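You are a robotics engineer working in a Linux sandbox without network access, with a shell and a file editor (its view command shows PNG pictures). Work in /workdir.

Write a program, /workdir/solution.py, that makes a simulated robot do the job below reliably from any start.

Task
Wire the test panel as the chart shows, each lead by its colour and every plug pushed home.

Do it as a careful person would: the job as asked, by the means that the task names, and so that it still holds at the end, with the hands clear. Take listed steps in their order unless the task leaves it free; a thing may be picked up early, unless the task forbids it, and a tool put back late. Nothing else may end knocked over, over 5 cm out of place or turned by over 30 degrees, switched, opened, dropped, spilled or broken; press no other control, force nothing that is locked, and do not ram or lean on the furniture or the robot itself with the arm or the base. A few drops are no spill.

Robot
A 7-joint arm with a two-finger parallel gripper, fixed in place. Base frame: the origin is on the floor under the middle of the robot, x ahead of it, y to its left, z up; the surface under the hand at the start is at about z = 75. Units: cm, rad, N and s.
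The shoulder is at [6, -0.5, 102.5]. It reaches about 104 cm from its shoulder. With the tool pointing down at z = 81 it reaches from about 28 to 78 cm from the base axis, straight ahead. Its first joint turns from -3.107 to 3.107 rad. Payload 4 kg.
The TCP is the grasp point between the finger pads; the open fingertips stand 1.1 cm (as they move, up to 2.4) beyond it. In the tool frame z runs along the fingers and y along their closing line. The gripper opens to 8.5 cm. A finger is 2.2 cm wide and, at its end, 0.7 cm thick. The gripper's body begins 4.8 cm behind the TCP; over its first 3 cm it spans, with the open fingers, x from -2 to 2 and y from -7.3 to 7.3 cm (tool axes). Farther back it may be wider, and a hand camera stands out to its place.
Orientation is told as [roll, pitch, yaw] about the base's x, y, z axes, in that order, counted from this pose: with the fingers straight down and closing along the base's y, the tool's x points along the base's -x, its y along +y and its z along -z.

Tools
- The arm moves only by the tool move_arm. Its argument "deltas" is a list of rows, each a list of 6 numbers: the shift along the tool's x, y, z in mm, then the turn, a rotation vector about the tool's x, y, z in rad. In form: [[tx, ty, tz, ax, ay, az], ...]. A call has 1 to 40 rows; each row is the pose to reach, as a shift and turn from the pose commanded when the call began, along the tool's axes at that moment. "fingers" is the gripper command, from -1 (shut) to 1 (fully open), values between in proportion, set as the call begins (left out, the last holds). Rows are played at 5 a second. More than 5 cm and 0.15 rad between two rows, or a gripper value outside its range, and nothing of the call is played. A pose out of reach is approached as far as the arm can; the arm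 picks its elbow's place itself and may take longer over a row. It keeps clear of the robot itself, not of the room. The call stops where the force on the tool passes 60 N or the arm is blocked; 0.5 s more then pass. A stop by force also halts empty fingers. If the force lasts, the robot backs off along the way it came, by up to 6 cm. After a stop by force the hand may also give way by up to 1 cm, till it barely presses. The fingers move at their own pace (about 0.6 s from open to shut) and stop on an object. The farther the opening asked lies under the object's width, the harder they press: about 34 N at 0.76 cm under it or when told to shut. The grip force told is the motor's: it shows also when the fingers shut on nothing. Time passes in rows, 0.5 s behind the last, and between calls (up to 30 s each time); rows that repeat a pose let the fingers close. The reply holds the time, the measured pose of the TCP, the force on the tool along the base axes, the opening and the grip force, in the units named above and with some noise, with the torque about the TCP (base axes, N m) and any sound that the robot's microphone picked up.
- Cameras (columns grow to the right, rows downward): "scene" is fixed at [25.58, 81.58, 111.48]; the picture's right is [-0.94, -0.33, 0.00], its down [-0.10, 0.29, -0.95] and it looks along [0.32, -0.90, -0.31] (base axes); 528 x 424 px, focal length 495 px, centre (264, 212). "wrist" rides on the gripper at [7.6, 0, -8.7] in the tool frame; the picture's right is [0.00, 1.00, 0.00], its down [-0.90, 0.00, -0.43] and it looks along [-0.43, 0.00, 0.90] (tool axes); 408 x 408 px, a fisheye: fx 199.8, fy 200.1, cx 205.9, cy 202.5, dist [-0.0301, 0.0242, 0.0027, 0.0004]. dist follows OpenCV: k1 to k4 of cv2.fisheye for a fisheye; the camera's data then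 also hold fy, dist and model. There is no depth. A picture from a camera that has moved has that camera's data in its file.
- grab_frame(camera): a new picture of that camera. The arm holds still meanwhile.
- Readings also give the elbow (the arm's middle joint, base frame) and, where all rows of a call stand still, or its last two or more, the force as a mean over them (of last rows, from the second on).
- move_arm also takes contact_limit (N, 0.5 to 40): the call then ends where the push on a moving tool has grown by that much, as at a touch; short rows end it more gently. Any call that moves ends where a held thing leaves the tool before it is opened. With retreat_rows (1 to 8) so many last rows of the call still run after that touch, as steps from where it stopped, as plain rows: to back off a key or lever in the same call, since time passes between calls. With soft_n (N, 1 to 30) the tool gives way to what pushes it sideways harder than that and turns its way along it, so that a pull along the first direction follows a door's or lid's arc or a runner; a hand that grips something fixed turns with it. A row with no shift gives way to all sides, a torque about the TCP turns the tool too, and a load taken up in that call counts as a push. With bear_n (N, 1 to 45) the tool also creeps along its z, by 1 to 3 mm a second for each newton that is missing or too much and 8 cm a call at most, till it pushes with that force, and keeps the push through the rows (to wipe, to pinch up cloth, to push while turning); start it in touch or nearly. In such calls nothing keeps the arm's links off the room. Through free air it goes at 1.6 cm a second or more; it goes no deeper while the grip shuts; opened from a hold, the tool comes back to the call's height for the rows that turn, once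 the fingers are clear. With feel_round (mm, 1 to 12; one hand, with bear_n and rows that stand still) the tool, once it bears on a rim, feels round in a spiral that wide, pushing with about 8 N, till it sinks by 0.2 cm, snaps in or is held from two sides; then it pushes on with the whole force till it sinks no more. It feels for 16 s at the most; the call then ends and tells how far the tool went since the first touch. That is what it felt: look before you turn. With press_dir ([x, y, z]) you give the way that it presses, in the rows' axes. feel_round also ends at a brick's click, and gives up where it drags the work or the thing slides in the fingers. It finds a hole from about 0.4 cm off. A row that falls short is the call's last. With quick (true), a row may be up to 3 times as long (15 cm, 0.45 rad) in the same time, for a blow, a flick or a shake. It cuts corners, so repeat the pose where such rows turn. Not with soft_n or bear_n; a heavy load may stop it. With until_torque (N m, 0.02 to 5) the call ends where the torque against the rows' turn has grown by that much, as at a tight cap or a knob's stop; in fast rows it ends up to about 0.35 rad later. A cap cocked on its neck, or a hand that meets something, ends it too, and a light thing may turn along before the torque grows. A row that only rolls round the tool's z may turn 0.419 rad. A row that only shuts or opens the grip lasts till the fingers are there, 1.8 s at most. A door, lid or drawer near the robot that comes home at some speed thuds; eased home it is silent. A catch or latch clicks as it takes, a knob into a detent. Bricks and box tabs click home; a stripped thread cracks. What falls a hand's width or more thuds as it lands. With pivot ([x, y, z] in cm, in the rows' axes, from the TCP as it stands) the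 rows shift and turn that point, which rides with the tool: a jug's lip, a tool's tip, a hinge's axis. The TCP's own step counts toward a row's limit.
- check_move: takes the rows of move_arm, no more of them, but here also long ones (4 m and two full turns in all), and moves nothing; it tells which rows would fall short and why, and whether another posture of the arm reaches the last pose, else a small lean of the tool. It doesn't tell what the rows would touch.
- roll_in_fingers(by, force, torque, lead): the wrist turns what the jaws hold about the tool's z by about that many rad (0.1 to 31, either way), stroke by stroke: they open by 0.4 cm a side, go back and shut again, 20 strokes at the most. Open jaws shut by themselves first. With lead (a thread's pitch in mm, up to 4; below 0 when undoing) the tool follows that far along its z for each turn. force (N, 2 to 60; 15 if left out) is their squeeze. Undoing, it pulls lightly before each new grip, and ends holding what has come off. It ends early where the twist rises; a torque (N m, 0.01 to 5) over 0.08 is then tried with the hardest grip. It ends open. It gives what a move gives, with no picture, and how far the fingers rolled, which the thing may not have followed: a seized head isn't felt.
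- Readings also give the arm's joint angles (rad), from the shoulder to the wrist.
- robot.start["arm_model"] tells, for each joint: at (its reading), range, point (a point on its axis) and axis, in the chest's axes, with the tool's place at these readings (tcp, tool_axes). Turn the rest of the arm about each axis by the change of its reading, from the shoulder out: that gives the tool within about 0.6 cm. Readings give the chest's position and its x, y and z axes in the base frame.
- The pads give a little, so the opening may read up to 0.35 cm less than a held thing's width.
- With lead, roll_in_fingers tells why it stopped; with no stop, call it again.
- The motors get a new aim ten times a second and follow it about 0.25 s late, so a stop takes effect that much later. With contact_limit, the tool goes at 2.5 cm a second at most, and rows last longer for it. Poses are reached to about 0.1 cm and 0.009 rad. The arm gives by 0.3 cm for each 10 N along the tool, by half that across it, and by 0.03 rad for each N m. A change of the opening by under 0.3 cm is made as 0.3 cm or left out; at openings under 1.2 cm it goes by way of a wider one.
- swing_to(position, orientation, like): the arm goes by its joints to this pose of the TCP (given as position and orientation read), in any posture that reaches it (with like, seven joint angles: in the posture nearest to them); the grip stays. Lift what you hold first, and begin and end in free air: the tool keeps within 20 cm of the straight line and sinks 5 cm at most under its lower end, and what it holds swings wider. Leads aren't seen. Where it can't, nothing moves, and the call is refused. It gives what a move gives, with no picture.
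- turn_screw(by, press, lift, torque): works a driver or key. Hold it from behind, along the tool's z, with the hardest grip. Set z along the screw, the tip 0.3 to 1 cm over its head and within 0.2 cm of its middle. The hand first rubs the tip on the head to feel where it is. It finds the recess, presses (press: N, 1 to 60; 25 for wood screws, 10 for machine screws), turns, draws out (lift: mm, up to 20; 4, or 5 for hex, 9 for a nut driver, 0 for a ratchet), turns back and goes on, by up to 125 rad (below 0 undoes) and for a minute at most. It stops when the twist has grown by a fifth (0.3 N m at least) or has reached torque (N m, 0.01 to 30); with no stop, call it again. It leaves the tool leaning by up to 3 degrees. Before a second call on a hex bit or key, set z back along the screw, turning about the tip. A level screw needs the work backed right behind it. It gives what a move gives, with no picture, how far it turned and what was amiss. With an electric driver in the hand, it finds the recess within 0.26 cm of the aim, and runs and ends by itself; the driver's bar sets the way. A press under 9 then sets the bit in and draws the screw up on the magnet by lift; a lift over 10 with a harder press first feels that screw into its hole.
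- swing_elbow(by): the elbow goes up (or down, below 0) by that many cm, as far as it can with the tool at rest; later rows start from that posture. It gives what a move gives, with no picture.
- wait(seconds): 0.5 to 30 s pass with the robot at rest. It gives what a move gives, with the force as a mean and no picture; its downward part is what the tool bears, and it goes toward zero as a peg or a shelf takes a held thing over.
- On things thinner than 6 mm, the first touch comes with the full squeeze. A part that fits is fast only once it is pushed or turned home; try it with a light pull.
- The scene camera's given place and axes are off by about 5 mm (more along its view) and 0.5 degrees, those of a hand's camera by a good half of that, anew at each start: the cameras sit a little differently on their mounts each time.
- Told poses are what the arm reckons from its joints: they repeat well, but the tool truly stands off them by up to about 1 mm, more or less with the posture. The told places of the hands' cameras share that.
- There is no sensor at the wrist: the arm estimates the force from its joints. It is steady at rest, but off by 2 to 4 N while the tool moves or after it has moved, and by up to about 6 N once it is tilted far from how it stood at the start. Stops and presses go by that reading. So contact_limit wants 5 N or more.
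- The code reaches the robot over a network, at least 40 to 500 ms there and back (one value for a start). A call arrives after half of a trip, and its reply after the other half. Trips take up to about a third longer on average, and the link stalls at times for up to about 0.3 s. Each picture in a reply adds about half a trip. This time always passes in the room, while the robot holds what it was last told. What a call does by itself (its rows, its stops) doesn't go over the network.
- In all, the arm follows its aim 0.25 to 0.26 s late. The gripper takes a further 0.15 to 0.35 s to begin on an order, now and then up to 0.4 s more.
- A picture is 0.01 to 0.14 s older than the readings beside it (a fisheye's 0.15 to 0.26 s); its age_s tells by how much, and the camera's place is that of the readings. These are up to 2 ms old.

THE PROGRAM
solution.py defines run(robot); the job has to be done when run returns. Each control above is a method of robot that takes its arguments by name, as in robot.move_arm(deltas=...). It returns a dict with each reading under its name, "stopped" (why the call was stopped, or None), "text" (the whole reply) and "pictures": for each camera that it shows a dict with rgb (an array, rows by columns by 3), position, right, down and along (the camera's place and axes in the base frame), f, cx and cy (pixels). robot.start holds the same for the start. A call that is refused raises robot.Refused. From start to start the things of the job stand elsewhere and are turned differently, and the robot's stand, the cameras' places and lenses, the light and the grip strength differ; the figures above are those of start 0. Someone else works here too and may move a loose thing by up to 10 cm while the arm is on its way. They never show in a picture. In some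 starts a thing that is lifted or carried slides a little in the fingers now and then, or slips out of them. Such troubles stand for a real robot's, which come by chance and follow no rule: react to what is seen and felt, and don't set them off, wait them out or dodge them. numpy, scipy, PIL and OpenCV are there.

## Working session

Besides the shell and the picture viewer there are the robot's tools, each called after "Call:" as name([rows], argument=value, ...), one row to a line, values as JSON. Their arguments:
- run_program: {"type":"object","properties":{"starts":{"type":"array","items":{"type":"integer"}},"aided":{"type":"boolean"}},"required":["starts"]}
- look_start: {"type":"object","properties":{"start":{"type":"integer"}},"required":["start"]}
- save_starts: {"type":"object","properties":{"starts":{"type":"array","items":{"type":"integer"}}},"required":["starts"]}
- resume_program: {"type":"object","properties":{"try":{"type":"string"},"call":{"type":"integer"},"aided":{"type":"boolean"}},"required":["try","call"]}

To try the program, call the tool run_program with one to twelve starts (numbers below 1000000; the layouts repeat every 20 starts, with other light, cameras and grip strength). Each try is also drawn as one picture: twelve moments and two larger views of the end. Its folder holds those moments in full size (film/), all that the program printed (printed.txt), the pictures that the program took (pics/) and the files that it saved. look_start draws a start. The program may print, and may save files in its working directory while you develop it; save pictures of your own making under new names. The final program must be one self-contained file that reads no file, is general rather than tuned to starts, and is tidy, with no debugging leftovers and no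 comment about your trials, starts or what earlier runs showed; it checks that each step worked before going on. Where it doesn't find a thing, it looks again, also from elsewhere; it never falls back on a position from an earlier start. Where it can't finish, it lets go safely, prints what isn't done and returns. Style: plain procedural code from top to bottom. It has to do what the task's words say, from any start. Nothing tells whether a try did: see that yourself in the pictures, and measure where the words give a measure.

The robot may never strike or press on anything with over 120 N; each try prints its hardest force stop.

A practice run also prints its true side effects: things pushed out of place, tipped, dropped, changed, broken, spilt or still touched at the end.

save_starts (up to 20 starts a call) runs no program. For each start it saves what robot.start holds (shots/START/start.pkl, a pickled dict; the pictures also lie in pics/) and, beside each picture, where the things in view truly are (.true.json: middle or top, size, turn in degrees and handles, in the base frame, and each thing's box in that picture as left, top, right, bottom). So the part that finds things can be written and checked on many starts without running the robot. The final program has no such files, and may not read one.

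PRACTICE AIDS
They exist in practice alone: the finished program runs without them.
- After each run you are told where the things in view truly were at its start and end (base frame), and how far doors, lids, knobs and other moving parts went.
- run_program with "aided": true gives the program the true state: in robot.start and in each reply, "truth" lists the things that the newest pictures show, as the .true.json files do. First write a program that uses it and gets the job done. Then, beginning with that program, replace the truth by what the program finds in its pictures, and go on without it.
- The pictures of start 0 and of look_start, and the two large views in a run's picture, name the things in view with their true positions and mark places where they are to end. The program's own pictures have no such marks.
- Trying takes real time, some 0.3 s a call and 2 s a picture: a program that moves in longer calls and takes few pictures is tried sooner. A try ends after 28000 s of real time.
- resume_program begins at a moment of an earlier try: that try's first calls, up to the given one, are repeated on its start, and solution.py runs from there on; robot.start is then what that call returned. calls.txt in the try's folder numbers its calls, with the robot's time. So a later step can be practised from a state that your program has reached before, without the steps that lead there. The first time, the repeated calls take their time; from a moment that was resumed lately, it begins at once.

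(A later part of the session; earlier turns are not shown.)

```bash
mkdir -p /workdir/dev; cd /workdir; cat > dev/geo.py <<'EOF'
import json, numpy as np, cv2
from PIL import Image
def load(path):
    c=json.load(open(path.replace('.png','.json')))
    c['rgb']=np.array(Image.open(path).convert('RGB'))
    return c
def cam_axes(c):
    R=np.array([c['right'],c['down'],c['along']],float)
    u,_,vt=np.linalg.svd(R); return u@vt
def project(c,P):
    P=np.asarray(P,float)
    q=(P-np.array(c['position']))@cam_axes(c).T
    if c.get('model')=='fisheye':
        r=np.hypot(q[...,0],q[...,1])+1e-12
        t=np.arctan2(r,q[...,2]); k=c['dist']; t2=t*t
        d=t*(1+t2*(k[0]+t2*(k[1]+t2*(k[2]+t2*k[3]))))
        return np.stack([c['cx']+c['f']*d*q[...,0]/r,c['cy']+c['fy']*d*q[...,1]/r],-1)
    return np.stack([c['cx']+c['f']*q[...,0]/q[...,2],c['cy']+c['f']*q[...,1]/q[...,2]],-1)
def rays(c,uv):
    uv=np.asarray(uv,float)
    x=(uv[...,0]-c['cx'])/c['f']; y=(uv[...,1]-c['cy'])/c.get('fy',c['f'])
    if c.get('model')=='fisheye':
        d=np.hypot(x,y)+1e-12; t=d.copy(); k=c['dist']
        for _ in range(10):
            t2=t*t; t=d/(1+t2*(k[0]+t2*(k[1]+t2*(k[2]+t2*k[3]))))
        v=np.stack([np.sin(t)*x/d,np.sin(t)*y/d,np.cos(t)],-1)
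    else:
        v=np.stack([x,y,np.ones_like(x)],-1); v/=np.linalg.norm(v,axis=-1,keepdims=True)
    return v@cam_axes(c)
def on_plane(c,uv,z):
    v=rays(c,uv); p=np.array(c['position'])
    return p+v*((z-p[2])/v[...,2])[...,None]
def ortho(c,x0,x1,y0,y1,z,s):
    """up = +x, left = +y"""
    xs=np.arange(x1,x0,-1/s); ys=np.arange(y1,y0,-1/s)
    X,Y=np.meshgrid(xs,ys,indexing='ij')
    uv=project(c,np.stack([X,Y,np.full_like(X,z)],-1)).astype(np.float32)
    return cv2.remap(c['rgb'],uv[...,0]-0.5,uv[...,1]-0.5,cv2.INTER_CUBIC)
def grid(im,x0,x1,y0,y1,s,step=5):
    im=im.copy()
    for x in np.arange(np.ceil(x0/step)*step,x1,step):
        r=int(round((x1-x)*s)); cv2.line(im,(0,r),(12,r),(255,0,255),1); cv2.putText(im,f'{x:g}',(14,r+4),0,0.4,(255,0,255))
    for y in np.arange(np.ceil(y0/step)*step,y1,step):
        r=int(round((y1-y)*s)); cv2.line(im,(r,0),(r,12),(255,0,255),1); cv2.putText(im,f'{y:g}',(r-8,24),0,0.4,(255,0,255))
    return im
def save(p,im): Image.fromarray(np.clip(im,0,255).astype(np.uint8)).save(p)
def montage(ims,n):
    h=max(i.shape[0] for i in ims); w=max(i.shape[1] for i in ims)
    M=np.zeros((h*((len(ims)+n-1)//n),w*n,3),np.uint8)
    for k,i in enumerate(ims): M[k//n*h:k//n*h+i.shape[0],k%n*w:k%n*w+i.shape[1]]=i
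    return M
EOF
python3 -c "
import sys; sys.path.insert(0,'dev')
from geo import *
c=load('shots/0/pics/000_wrist.png')
save('pics/a.png',grid(ortho(c,30,95,-45,50,78,12),30,95,-45,50,12))
"
```

```text
(no output)
```

View /workdir/pics/a.png

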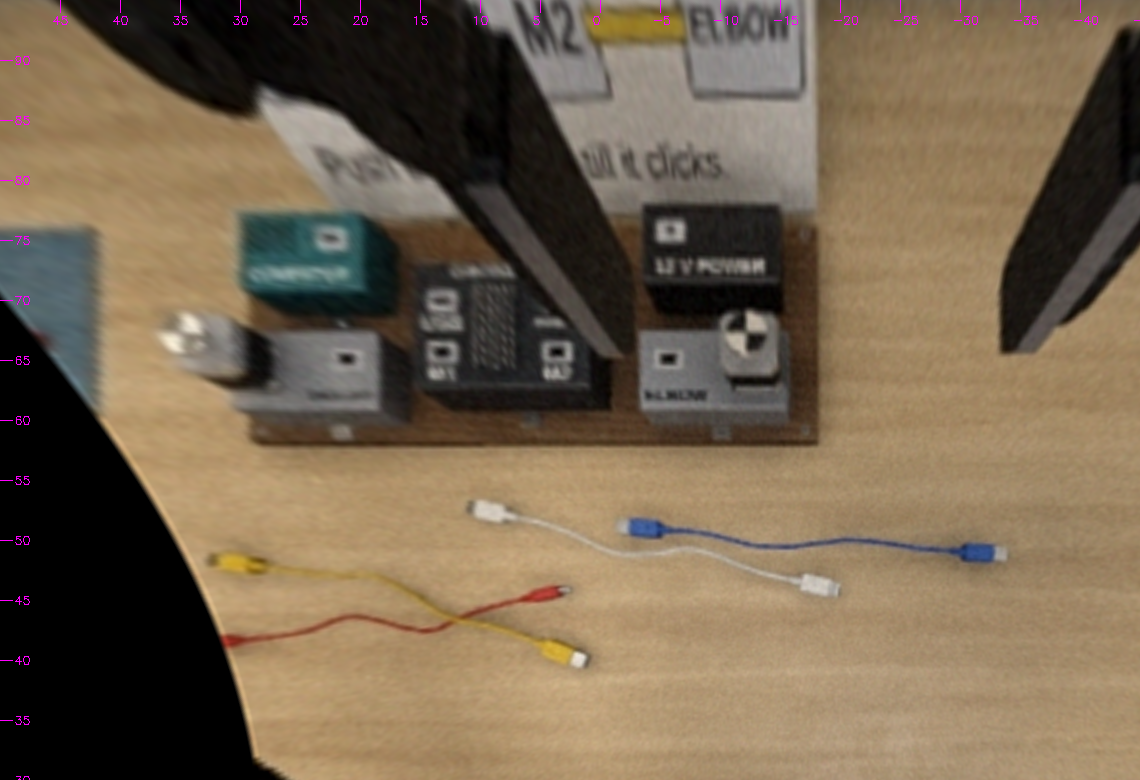

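```bash
cd /workdir; cat > dev/base.py <<'EOF'
import numpy as np, cv2, time, pickle
from scipy.spatial.transform import Rotation as Rot
R0=np.diag([-1.,1.,-1.])
def pose(r):
    return np.array(r['position'],float), Rot.from_euler('xyz',r['orientation']).as_matrix()@R0
def rz(a): return Rot.from_rotvec([0,0,a]).as_matrix()
def ry(a): return Rot.from_rotvec([0,a,0]).as_matrix()
def rx(a): return Rot.from_rotvec([a,0,0]).as_matrix()
S={}
def goto(robot,p,R,step=4.0,astep=0.14,hold=0,**kw):
    p0,Ra=pose(S['r'])
    d=Ra.T@(np.array(p,float)-p0); w=Rot.from_matrix(Ra.T@R).as_rotvec()
    n=int(max(1,np.ceil(np.linalg.norm(d)/step),np.ceil(np.linalg.norm(w)/astep)))
    rows=[[*(d*10*k/n),*(w*k/n)] for k in range(1,n+1)]
    rows+=[rows[-1]]*hold
    rows=[[float(v) for v in r] for r in rows]
    r=robot.move_arm(deltas=rows,**kw); S['r']=r
    print('goto',np.round(p,2),'->',r['position'],r['orientation'],r['contact_force'],r['width'],r['stopped'],list(r.get('pictures',{}) or {}),r['joint angles'])
    return r
EOF
cat dev/base.py > solution.py; cat >> solution.py <<'EOF'
def run(robot):
    S['r']=robot.start
    r=goto(robot,[62,7,105],R0); print(r['text'])
    r=robot.grab_frame(camera='wrist'); print(r['text'])
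    for p in [[70,19,90],[70,10,88],[70,2,88],[70,-5,90],[74,-5,90],[74,7,88],[74,19,90]]:
        goto(robot,p,R0); robot.grab_frame(camera='wrist')
    goto(robot,[55,10,92],R0)
    for p in [[56,10.7,79],[55,-2.8,79],[49,5.9,79],[44,4.4,79]]:
        goto(robot,p,R0); robot.grab_frame(camera='wrist')
    robot.grab_frame(camera='scene')
EOF
```

```text
(no output)
```

Call:
run_program(starts=[0], aided=true)

```text
start 0: the program ran to its end; ended at 20 s after 26 calls; force stops 0; side effects: none; picture: runs/003_start0/film.png
truly, at the start (base frame, cm): blue lead middle [50.6, -17.6, 75.4]; blue plug middle [51.8, -2.8, 75.6], turned -4.0 degrees; blue plug middle [49.6, -32.4, 75.6], turned -4.0 degrees; yellow lead middle [45.6, 18.5, 75.5]; yellow plug middle [48.7, 32.9, 75.6], turned -8.0 degrees; yellow plug middle [40.8, 4.4, 75.6], turned -21.0 degrees; white lead middle [49.9, -3.6, 75.3]; white plug middle [53.3, 10.7, 75.4], turned -13.0 degrees; white plug middle [46.8, -17.9, 75.4], turned -13.0 degrees; red lead middle [43.5, 20.3, 75.3]; red plug middle [41.7, 34.9, 75.5], turned 6.0 degrees; red plug middle [46.0, 5.9, 75.5], turned 13.0 degrees
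truly, at the end (base frame, cm): blue lead middle [50.6, -17.6, 75.4]; blue plug middle [51.8, -2.8, 75.6], turned -4.0 degrees; yellow lead middle [45.6, 18.5, 75.5]; yellow plug middle [48.7, 32.9, 75.6], turned -8.0 degrees; yellow plug middle [40.8, 4.4, 75.6], turned -21.0 degrees; white lead middle [49.9, -3.6, 75.3]; white plug middle [53.3, 10.7, 75.4], turned -13.0 degrees; white plug middle [46.8, -17.9, 75.4], turned -13.0 degrees; red lead middle [43.5, 20.3, 75.3]; red plug middle [41.7, 34.9, 75.5], turned 6.0 degrees; red plug middle [46.0, 5.9, 75.5], turned 13.0 degrees; wiring chart middle [89.0, 3.1, 88.3], turned -89.0 degrees
goto [ 62   7 105] -> [62.03, 7.03, 104.92] [-0.005, 0.002, 0.0] [-2.2, -0.8, -0.6] 8.52 None [] [0.412, 0.681, 0.66, 0.96, -0.393, 1.611, -3.026]
time: 2.2
position: [62.03, 7.03, 104.92]
orientation: [-0.005, 0.002, 0.0]
contact_force: [-2.2, -0.8, -0.6]
moment: [0.13, -0.46, 0.06]
width: 8.52
grip_force: 0.1
joint angles: [0.412, 0.681, 0.66, 0.96, -0.393, 1.611, -3.026]
elbow: [30.81, 10.1, 134.91]
joints allow a turn about the tool's z of: [0.175, -6.283]
chest position: [0.0, -0.0, 102.48]
chest axes: [[1.0, 0.0, 0.0], [0.0, 1.0, 0.0], [0.0, 0.0, 1.0]]
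taken
goto [70 19 90] -> [70.02, 19.02, 90.14] [0.007, 0.0, 0.0] [-0.8, -0.5, -0.9] 8.52 None [] [0.595, 1.166, 1.241, 0.719, -1.07, 1.672, -3.06]
goto [70 10 88] -> [69.98, 9.99, 87.99] [0.0, -0.001, 0.0] [-1.3, -0.3, 0.0] 8.52 None [] [0.539, 1.157, 1.25, 0.904, -1.052, 1.59, -2.838]
goto [70  2 88] -> [69.97, 1.94, 88.07] [0.0, -0.003, 0.0] [-0.6, -0.4, -0.2] 8.52 None [] [0.433, 1.145, 1.253, 0.949, -1.047, 1.578, -2.691]
goto [70 -5 90] -> [70.0, -4.89, 89.97] [0.0, -0.001, 0.0] [-0.6, 0.5, -0.7] 8.52 None [] [0.309, 1.119, 1.234, 0.906, -1.016, 1.606, -2.613]
goto [74 -5 90] -> [73.97, -5.06, 89.97] [-0.004, -0.002, 0.0] [-0.3, -0.5, -0.8] 8.52 None [] [0.183, 1.183, 1.192, 0.602, -1.044, 1.686, -2.766]
goto [74  7 88] -> [74.04, 7.07, 87.98] [0.001, 0.007, -0.002] [-0.4, -1.3, -0.4] 8.52 None [] [0.358, 1.215, 1.203, 0.606, -1.073, 1.67, -2.939]
goto [74 19 90] -> [73.91, 14.15, 89.24] [-0.002, 0.002, 0.003] [-1.0, -1.1, -0.3] 8.52 None [] [0.438, 1.319, 1.686, 0.489, -1.55, 1.847, -3.07]
goto [55 10 92] -> [54.99, 9.95, 91.92] [0.005, -0.005, 0.004] [0.5, -1.3, 0.6] 8.52 None [] [0.908, 1.161, 1.726, 1.548, -1.166, 1.723, -2.433]
goto [56.  10.7 79. ] -> [56.01, 10.57, 78.97] [0.003, -0.002, 0.004] [-1.0, -1.0, 0.3] 8.52 None [] [0.899, 1.356, 1.576, 1.637, -1.36, 1.564, -2.4]
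goto [55.  -2.8 79. ] -> [54.89, -2.73, 79.1] [0.003, 0.002, -0.002] [-0.6, -0.8, 0.4] 8.52 None [] [0.661, 1.335, 1.573, 1.714, -1.337, 1.541, -2.096]
goto [49.   5.9 79. ] -> [49.04, 5.96, 78.95] [-0.01, -0.004, -0.003] [-1.7, -0.6, -0.6] 8.52 None [] [0.934, 1.335, 1.616, 1.916, -1.33, 1.522, -2.161]
goto [44.   4.4 79. ] -> [43.98, 4.38, 79.04] [0.002, 0.0, -0.004] [-0.1, -0.5, 0.0] 8.52 None [] [0.955, 1.307, 1.641, 2.089, -1.309, 1.503, -2.012]
```

```bash
cd /workdir; ls runs/003_start0 runs/003_start0/pics; cat runs/003_start0/calls.txt | head -5; python3 -c "
import sys,glob; sys.path.insert(0,'dev')
from geo import *
fs=sorted(glob.glob('runs/003_start0/pics/*wrist.png'))
save('pics/a.png',montage([load(f)['rgb'] for f in fs[1:]],4))
"
```

```text
runs/003_start0:
calls.txt
film
film.png
pics
printed.txt
solution.py

runs/003_start0/pics:
000_scene.json
000_scene.png
000_wrist.json
000_wrist.png
002_wrist.json
002_wrist.png
004_wrist.json
004_wrist.png
007_wrist.json
007_wrist.png
009_wrist.json
009_wrist.png
011_wrist.json
011_wrist.png
013_wrist.json
013_wrist.png
015_wrist.json
015_wrist.png
018_wrist.json
018_wrist.png
022_wrist.json
022_wrist.png
024_wrist.json
024_wrist.png
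026_wrist.json
026_wrist.png
028_wrist.json
028_wrist.png
029_scene.json
029_scene.png
1 2.2 s move_arm
2 2.3 s grab_frame
3 4.3 s move_arm
4 4.4 s grab_frame
5 5.6 s move_arm
```

View /workdir/pics/a.png

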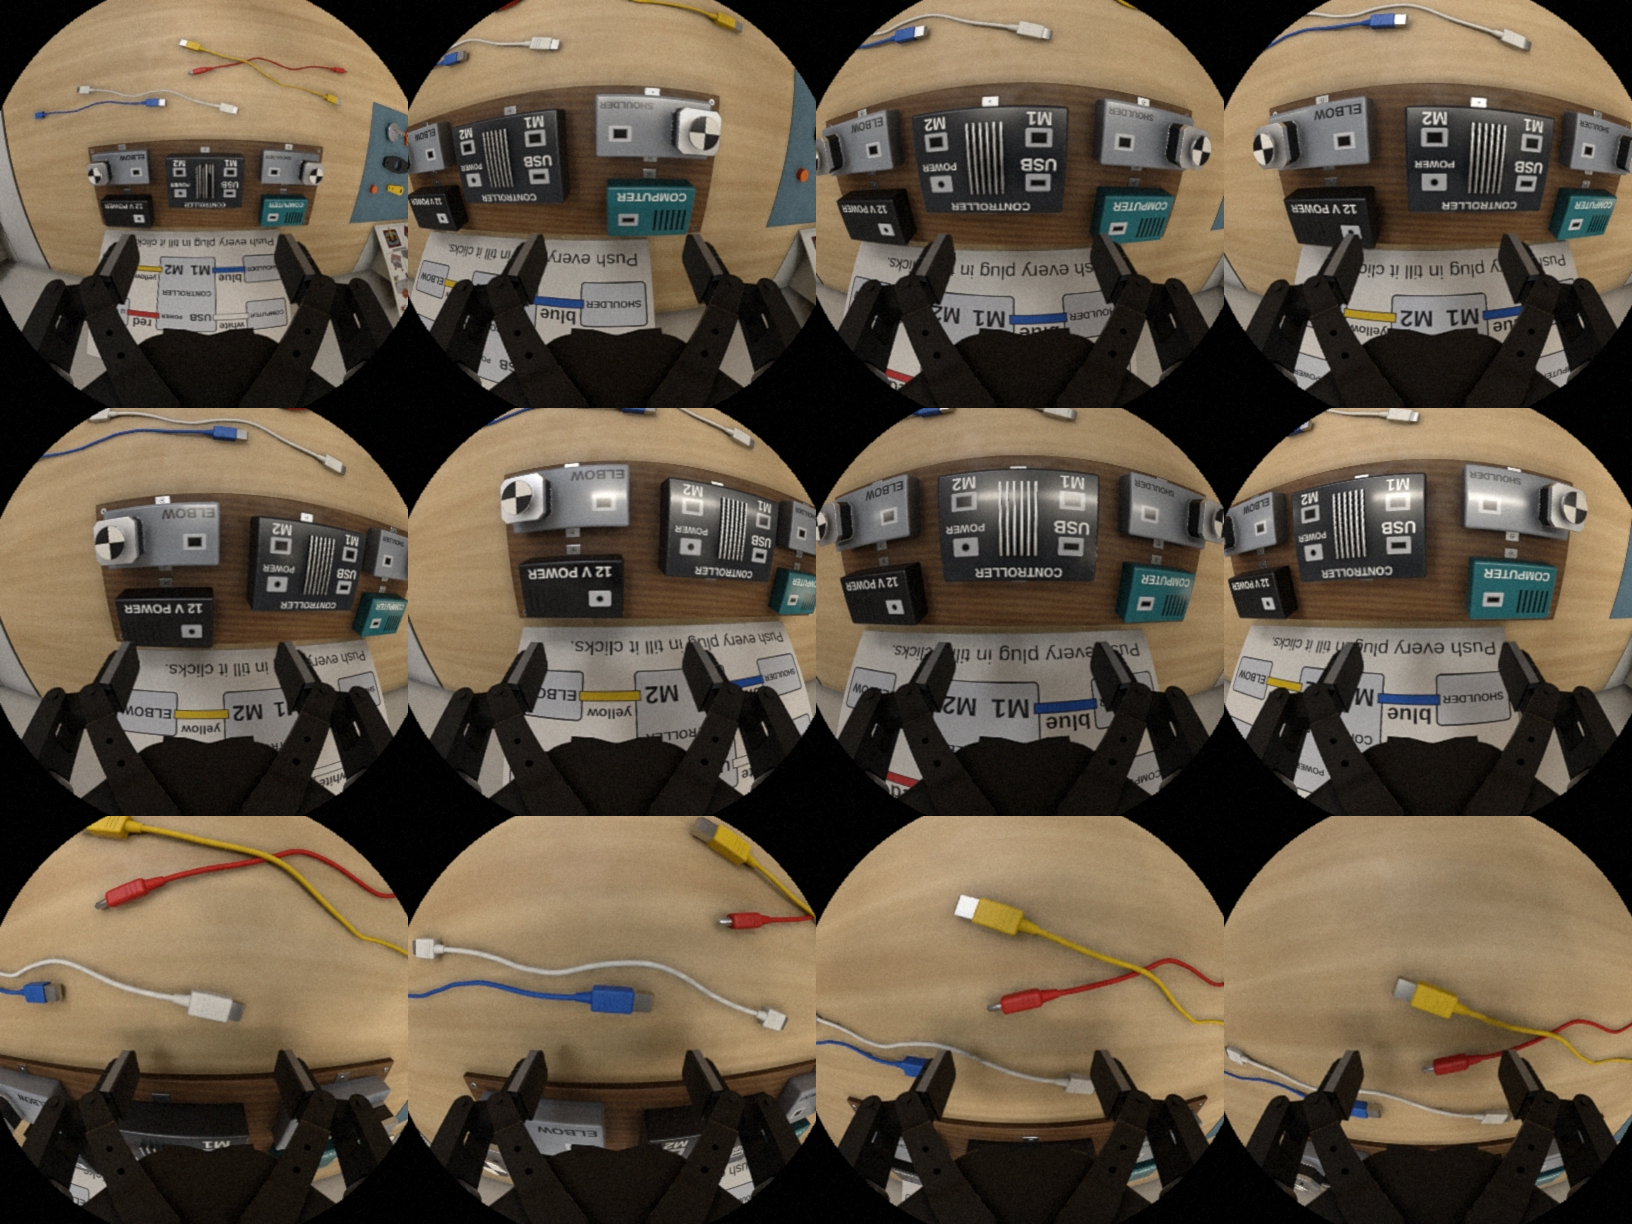

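View /workdir/runs/003_start0/film.png

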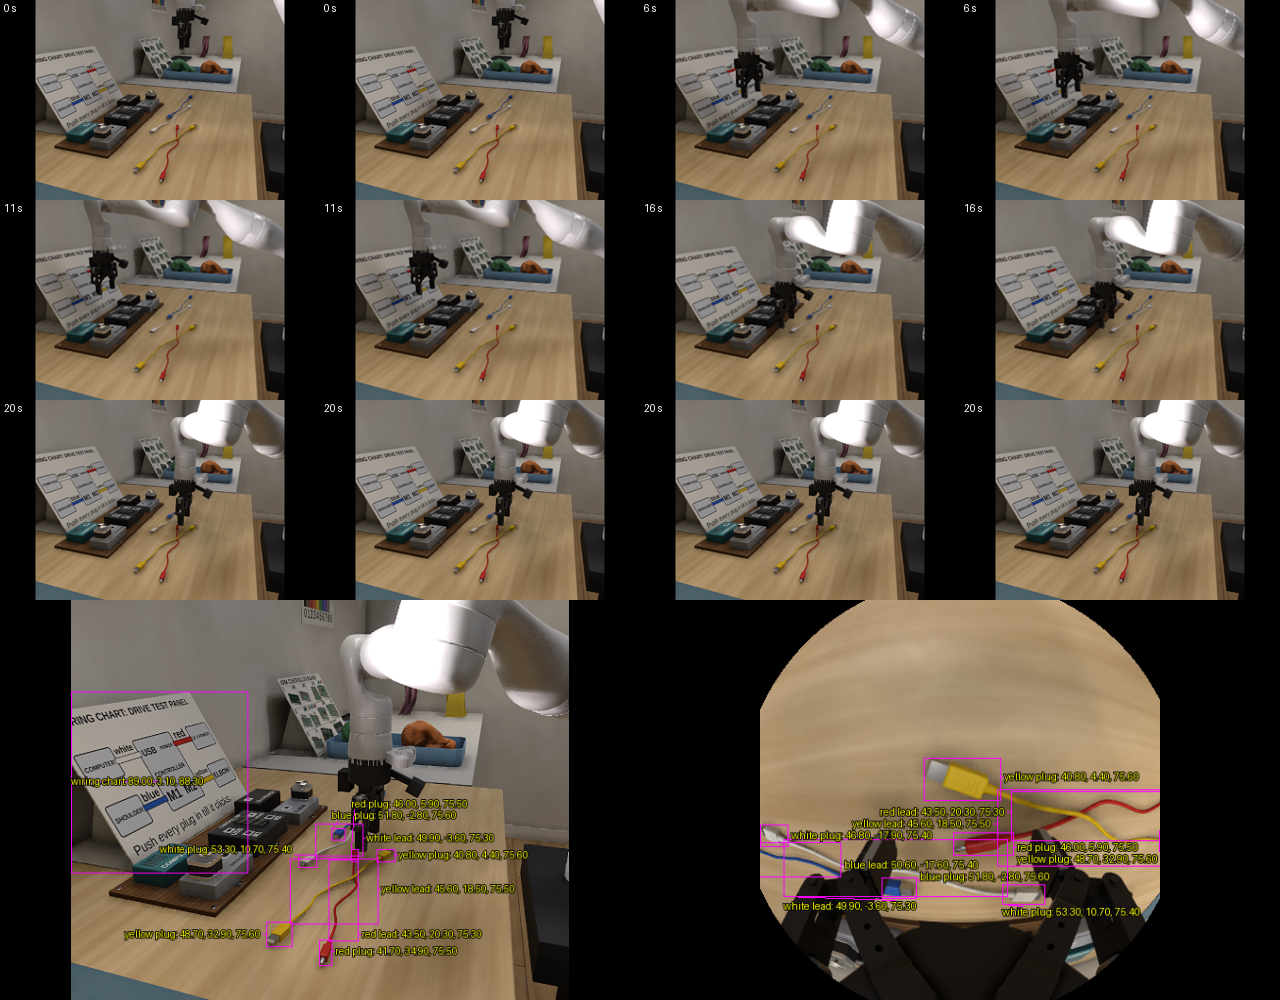

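```bash
cd /workdir; python3 -c "
import sys,glob; sys.path.insert(0,'dev')
from geo import *
P='runs/003_start0/pics/'
ims=[]
for f,x,y in [('022',53.3,10.7),('024',51.8,-2.8),('026',46,5.9),('028',40.8,4.4)]:
    ims.append(grid(ortho(load(P+f+'_wrist.png'),x-2.5,x+2.5,y-4,y+4,76,80),x-2.5,x+2.5,y-4,y+4,80,1))
save('pics/a.png',montage(ims,2))
save('pics/b.png',grid(ortho(load(P+'015_wrist.png'),58,80,-10,25,79,40),58,80,-10,25,40,2))
"
```

```text
(no output)
```

View /workdir/pics/a.png

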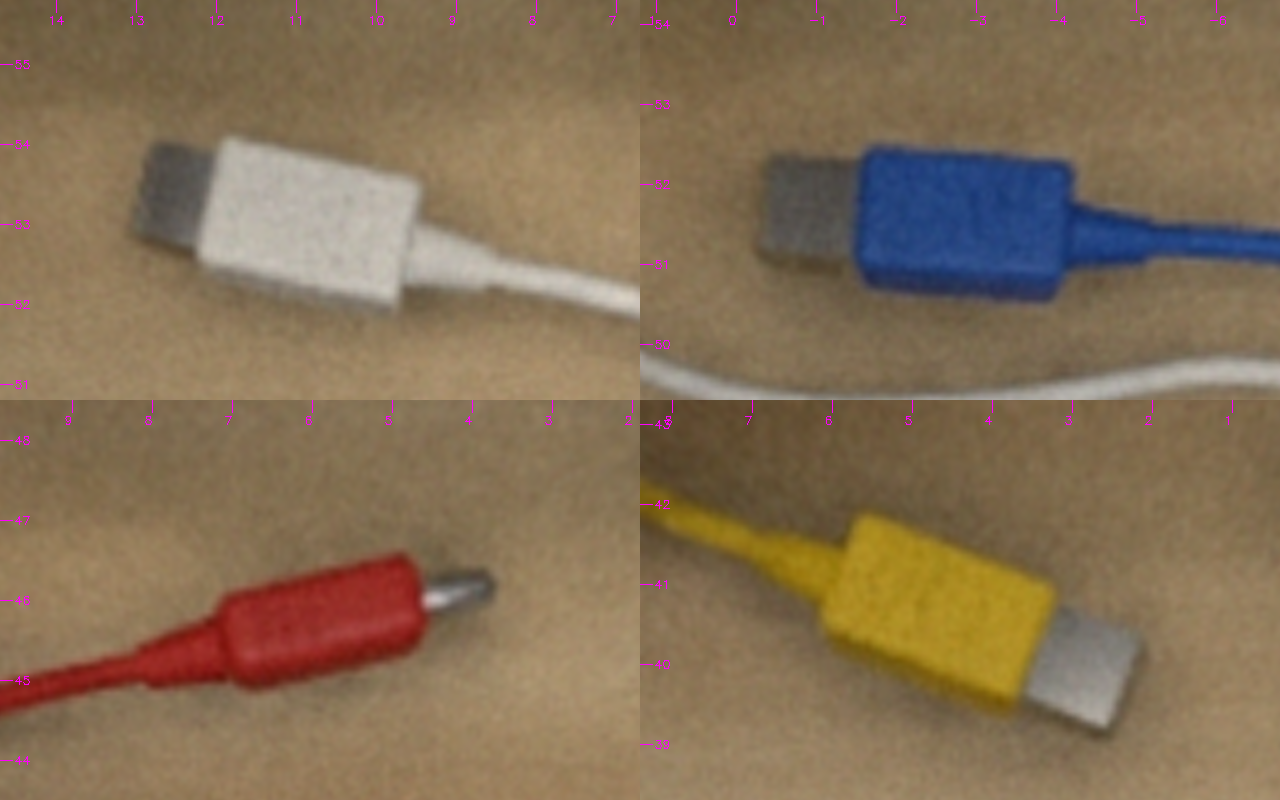

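View /workdir/pics/b.png

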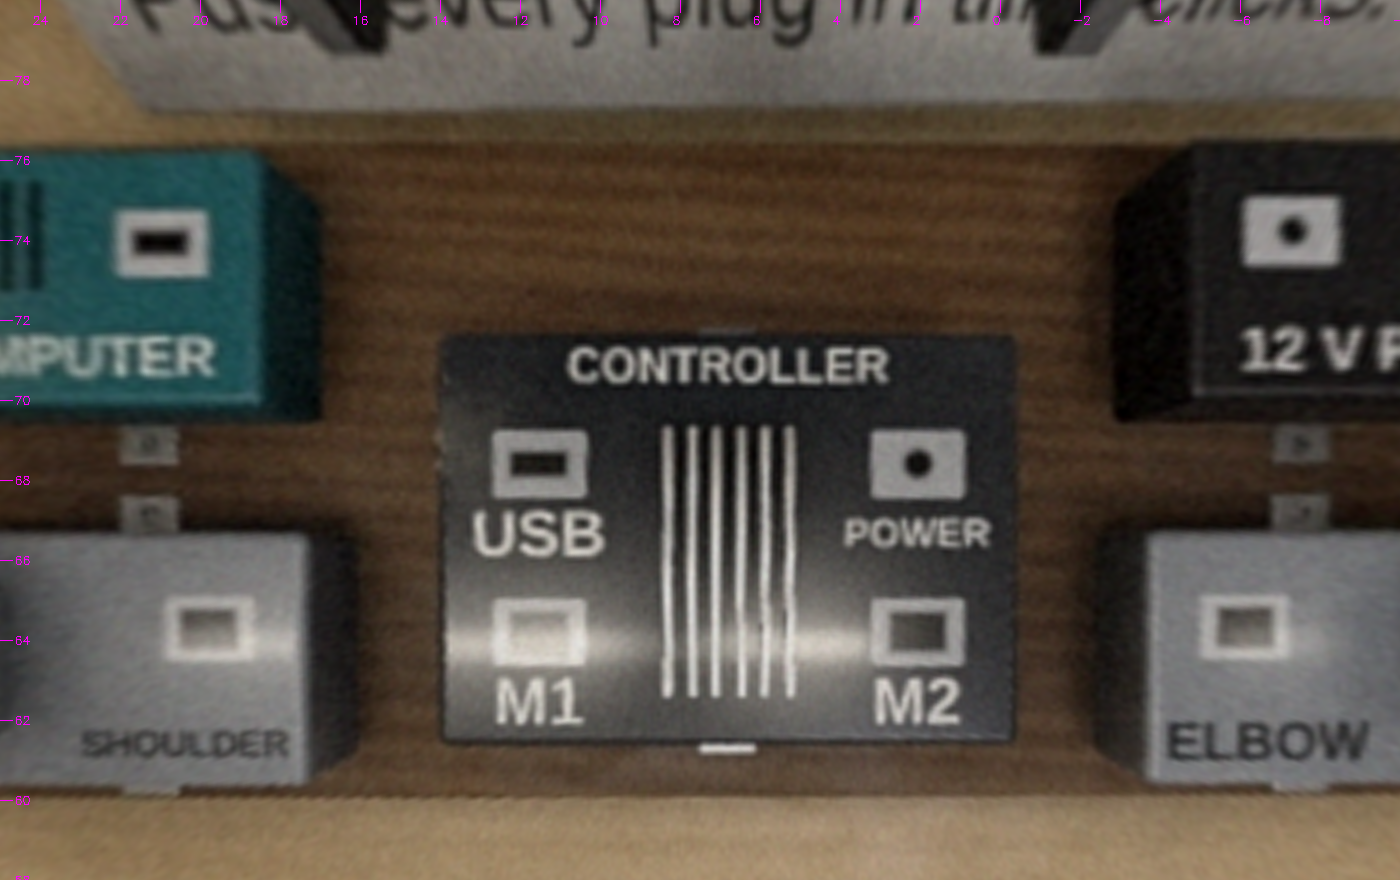

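```bash
cd /workdir; cat >> dev/base.py <<'EOF'
class Arm:
    def __init__(s,start):
        m=start['arm_model']; C=np.array(start['chest axes']).T; c=np.array(start['chest position'])
        s.q0=np.array(m['at']); s.lim=np.array(m['range'])
        s.pt=np.array(m['point'])@C.T+c; s.ax=np.array(m['axis'])@C.T; s.ax/=np.linalg.norm(s.ax,axis=1,keepdims=True)
        s.p=C@np.array(m['tcp'])+c; s.R=C@np.array(m['tool_axes']).T
    def fk(s,q):
        R=np.eye(3); t=np.zeros(3); pts=[]; axs=[]
        for i in range(7):
            pts.append(R@s.pt[i]+t); axs.append(R@s.ax[i])
            Q=cv2.Rodrigues(s.ax[i]*(q[i]-s.q0[i]))[0]
            t=t+R@(s.pt[i]-Q@s.pt[i]); R=R@Q
        return R@s.p+t,R@s.R,np.array(pts),np.array(axs)
    def ik(s,p,R,q,it=60):
        q=np.array(q,float)
        for _ in range(it):
            p1,R1,pts,axs=s.fk(q)
            e=np.r_[(p-p1)/30,Rot.from_matrix(R@R1.T).as_rotvec()]
            if np.abs(e).max()<1e-4: break
            J=np.vstack([np.cross(axs,p1-pts).T/30,axs.T])
            dq=J.T@np.linalg.solve(J@J.T+1e-4*np.eye(6),e)
            q+=dq*min(1,0.4/np.abs(dq).max())
        return q,np.abs(e).max()
def euler(R): return [float(v) for v in Rot.from_matrix(R@R0.T).as_euler('xyz')]
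def swing(robot,p,R,like=None):
    kw={} if like is None else dict(like=[float(v) for v in like])
    r=robot.swing_to(position=[float(v) for v in p],orientation=euler(R),**kw); S['r']=r
    print('swing',np.round(p,2),'->',r['position'],r['orientation'],r['stopped'],r['joint angles'],r['time'])
    return r
def shot(robot,cam='wrist'):
    r=robot.grab_frame(camera=cam); c=dict(r['pictures'][cam]); c['pose']=pose(S['r']); c['cam']=cam; c['truth']=r.get('truth')
    S.setdefault('shots',[]).append(c); return c
def dump(): pickle.dump(S.get('shots'),open('shots.pkl','wb'))
EOF
cat dev/base.py > solution.py; cat >> solution.py <<'EOF'
def run(robot):
    S['r']=robot.start
    r=robot.grab_frame(camera='wrist'); print(r.keys()); print(r['truth'])
    goto(robot,[60,7,100],R0); shot(robot)
    for yaw,tilt,p in [(0.6,0,[68,12,90]),(1.2,0,[66,14,90]),(1.57,0,[66,20,90]),(1.57,0.4,[66,5,90]),(2.4,0.,[62,7,92]),(3.0,0.0,[60,7,92]),(3.0,-0.5,[66,7,90]),(-1.57,0,[64,0,92]),(-1.57,0,[66,-8,90]),(-0.8,0,[68,0,90])]:
        if yaw==-1.57 and p[1]==0: goto(robot,[60,3,95],rz(3.9)@R0)
        goto(robot,p,rz(yaw)@ry(-tilt)@R0); shot(robot)
    goto(robot,[50,30,100],rz(-1.57)@R0)
    goto(robot,[37,50,96],rz(-1.57+0.34)@R0); shot(robot,'scene'); shot(robot)
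    goto(robot,[37,50,96],rz(-1.57+0.34)@R0,hold=5,fingers=-0.65); shot(robot,'scene'); shot(robot)
    goto(robot,[37,50,96],rz(0.34)@R0); shot(robot,'scene')
    goto(robot,[37,50,96],rz(0.34)@R0,hold=5,fingers=-0.3); shot(robot,'scene'); shot(robot)
    goto(robot,[37,50,96],rz(0.34)@R0,hold=5,fingers=-1); shot(robot,'scene'); shot(robot)
    dump()
EOF
```

```text
(no output)
```

Call:
run_program(starts=[0], aided=true)

```text
start 0: the program ran to its end; ended at 39 s after 39 calls; force stops 0; side effects: none; picture: runs/004_start0/film.png
truly, at the start (base frame, cm): blue lead middle [50.6, -17.6, 75.4]; blue plug middle [51.8, -2.8, 75.6], turned -4.0 degrees; blue plug middle [49.6, -32.4, 75.6], turned -4.0 degrees; yellow lead middle [45.6, 18.5, 75.5]; yellow plug middle [48.7, 32.9, 75.6], turned -8.0 degrees; yellow plug middle [40.8, 4.4, 75.6], turned -21.0 degrees; white lead middle [49.9, -3.6, 75.3]; white plug middle [53.3, 10.7, 75.4], turned -13.0 degrees; white plug middle [46.8, -17.9, 75.4], turned -13.0 degrees; red lead middle [43.5, 20.3, 75.3]; red plug middle [41.7, 34.9, 75.5], turned 6.0 degrees; red plug middle [46.0, 5.9, 75.5], turned 13.0 degrees
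truly, at the end (base frame, cm): blue lead middle [50.6, -17.6, 75.4]; blue plug middle [51.8, -2.8, 75.6], turned -4.0 degrees; blue plug middle [49.6, -32.4, 75.6], turned -4.0 degrees; yellow lead middle [45.6, 18.5, 75.5]; yellow plug middle [48.7, 32.9, 75.6], turned -8.0 degrees; yellow plug middle [40.8, 4.4, 75.6], turned -21.0 degrees; white lead middle [49.9, -3.6, 75.3]; white plug middle [53.3, 10.7, 75.4], turned -13.0 degrees; white plug middle [46.8, -17.9, 75.4], turned -13.0 degrees; red lead middle [43.5, 20.3, 75.3]; red plug middle [41.7, 34.9, 75.5], turned 6.0 degrees; red plug middle [46.0, 5.9, 75.5], turned 13.0 degrees; lobed disc middle [52.3, 63.8, 75.7], turned -70.0 degrees; output lever middle [67.9, 62.1, 75.6], turned -6.0 degrees; joint motor middle [58.3, 78.8, 80.4], turned -90.0 degrees
 0.646, 0.658, 1.194, -0.38, 1.421, -2.991]
goto [68 12 90] -> [68.05, 11.96, 89.96] [-0.002, 0.002, 0.6] [-0.6, -1.0, 0.1] 8.52 None [] [0.377, 0.915, 0.476, 0.946, -0.379, 1.354, -2.529]
goto [66 14 90] -> [65.9, 14.19, 90.03] [0.0, 0.0, 1.197] [-1.0, -1.1, -0.5] 8.52 None [] [0.382, 0.859, 0.351, 1.033, -0.274, 1.292, -2.016]
goto [66 20 90] -> [66.01, 19.95, 89.94] [0.002, 0.0, 1.571] [-0.4, 0.1, 0.1] 8.52 None [] [0.426, 0.901, 0.269, 0.934, -0.216, 1.333, -1.773]
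goto [66  5 90] -> [66.09, 5.13, 90.0] [-0.003, -0.4, 1.572] [-1.3, -1.9, 0.4] 8.52 None [] [-0.08, 0.84, 0.079, 1.126, -0.478, 1.267, -1.269]
goto [62  7 92] -> [61.99, 6.85, 91.99] [0.0, -0.007, 2.398] [-1.0, -0.9, 0.4] 8.52 None [] [0.154, 0.705, 0.07, 1.244, -0.054, 1.199, -0.822]
goto [60  7 92] -> [59.97, 7.03, 92.04] [0.002, 0.003, 3.002] [1.1, -0.7, -0.4] 8.52 None [] [0.087, 0.658, -0.075, 1.335, 0.052, 1.147, -0.305]
goto [66  7 90] -> [66.02, 6.92, 90.06] [-0.003, 0.503, 2.995] [-1.8, -2.6, 0.1] 8.52 None [] [0.232, 0.565, 0.056, 1.728, 0.339, 0.391, -0.62]
goto [60  3 95] -> [59.94, 3.02, 95.0] [0.002, 0.002, -2.379] [-0.9, -0.1, -1.0] 8.52 None [] [-0.185, 0.665, -0.438, 1.288, 0.281, 1.246, 0.503]
goto [64  0 92] -> [64.03, -0.0, 91.98] [-0.005, -0.004, -1.571] [-1.1, -0.1, 0.8] 8.52 None [] [-0.276, 0.824, -0.593, 1.148, 0.443, 1.297, 1.286]
goto [66 -8 90] -> [65.98, -7.97, 89.9] [0.0, 0.002, -1.571] [-0.3, -1.5, 0.4] 8.52 None [] [-0.393, 0.901, -0.604, 1.066, 0.476, 1.302, 1.422]
goto [68  0 90] -> [68.08, 0.07, 90.09] [0.002, 0.0, -0.799] [-1.4, -0.7, -2.1] 8.52 None [] [-0.283, 0.969, -0.738, 0.981, 0.6, 1.377, 2.021]
goto [ 50  30 100] -> [49.94, 29.92, 99.95] [0.002, -0.005, -1.574] [-0.4, -1.2, -0.5] 8.52 None [] [0.274, 0.646, -0.621, 1.215, 0.368, 1.395, 0.705]
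goto [37 50 96] -> [37.0, 49.91, 96.15] [-0.002, 0.001, -1.229] [-1.6, -0.4, 0.0] 8.52 None [] [0.728, 0.819, -0.665, 1.038, 0.471, 1.421, 0.618]
goto [37 50 96] -> [36.94, 50.04, 95.97] [-0.002, 0.001, -1.229] [-1.5, -0.7, 0.1] 1.48 None [] [0.731, 0.822, -0.663, 1.038, 0.471, 1.419, 0.616]
goto [37 50 96] -> [36.89, 50.08, 95.95] [0.002, 0.0, 0.344] [-0.8, -0.6, -0.7] 1.48 None [] [0.632, 0.913, -0.983, 1.038, 0.721, 1.501, 2.053]
goto [37 50 96] -> [37.07, 49.93, 96.04] [0.003, 0.0, 0.344] [-0.2, -1.0, -0.2] 3.0 None [] [0.628, 0.913, -0.983, 1.038, 0.719, 1.501, 2.056]
goto [37 50 96] -> [37.03, 49.99, 96.0] [0.004, 0.0, 0.335] [0.0, -0.8, 0.5] 0.0 None [] [0.63, 0.913, -0.981, 1.035, 0.719, 1.501, 2.047]
```

```bash
ls /workdir/runs/*
```

```text
/workdir/runs/002_start1:
pics

/workdir/runs/003_start0:
calls.txt
film
film.png
pics
printed.txt
solution.py

/workdir/runs/004_start0:
calls.txt
film
film.png
pics
printed.txt
shots.pkl
solution.py
```

```bash
cd /workdir; head -c 600 runs/004_start0/printed.txt; python3 -c "
import sys,glob,pickle; sys.path.insert(0,'dev')
from geo import *
sh=pickle.load(open('runs/004_start0/shots.pkl','rb'))
ims=[]
for c in sh:
    if c['cam']=='scene':
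        p,R=c['pose']; s=24
        a=np.array(c['right']); 
        U,V=np.meshgrid(np.arange(-12,12,1/s),np.arange(-22,4,1/s))
        P=p+U[...,None]*a+V[...,None]*R[:,2]
        uv=project(c,P).astype(np.float32)
        im=cv2.remap(c['rgb'],uv[...,0]-.5,uv[...,1]-.5,cv2.INTER_CUBIC)
        im=(255*(im/255)**0.55).astype(np.uint8)
        for k in range(-12,13,2): cv2.line(im,(int((k+12)*s),0),(int((k+12)*s),im.shape[0]),(255,0,255) if k==0 else (120,160,120),1)
        for k in range(-22,5,2): cv2.line(im,(0,int((k+22)*s)),(im.shape[1],int((k+22)*s)),(255,0,255) if k==0 else (120,160,120),1)
        ims.append(im)
save('pics/a.png',montage([ims[0],ims[1],ims[2]],3))
save('pics/b.png',montage([cv2.resize(c['rgb'],None,fx=1.3,fy=1.3) for c in sh if c['cam']=='wrist'][-3:],3))
"
```

```text
dict_keys(['stopped', 'text', 'taken', 'truth', 'pictures'])
[{'name': 'blue lead', 'centre': [50.6, -17.6, 75.4], 'corners': [[49.7, -30.1, 75.6], [49.7, -30.1, 75.6], [51.6, -5.0, 75.6], [51.6, -5.0, 75.6]], 'top_z': 75.7}, {'name': 'blue plug', 'centre': [51.8, -2.8, 75.6], 'size': [1.5, 1.2, 4.9], 'yaw': -4.0, 'tilt': 90, 'foot_top_z': [75.0, 76.2]}, {'name': 'blue plug', 'centre': [49.6, -32.4, 75.6], 'size': [1.5, 1.2, 4.9], 'yaw': -4.0, 'tilt': 90, 'foot_top_z': [75.0, 76.2]}, {'name': 'yellow lead', 'centre': [45.6, 18.5, 75.5], 'corners': [[41.7, 6.5, 75.6], [41.7, 6.5, 75.6], [48.4, 
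```

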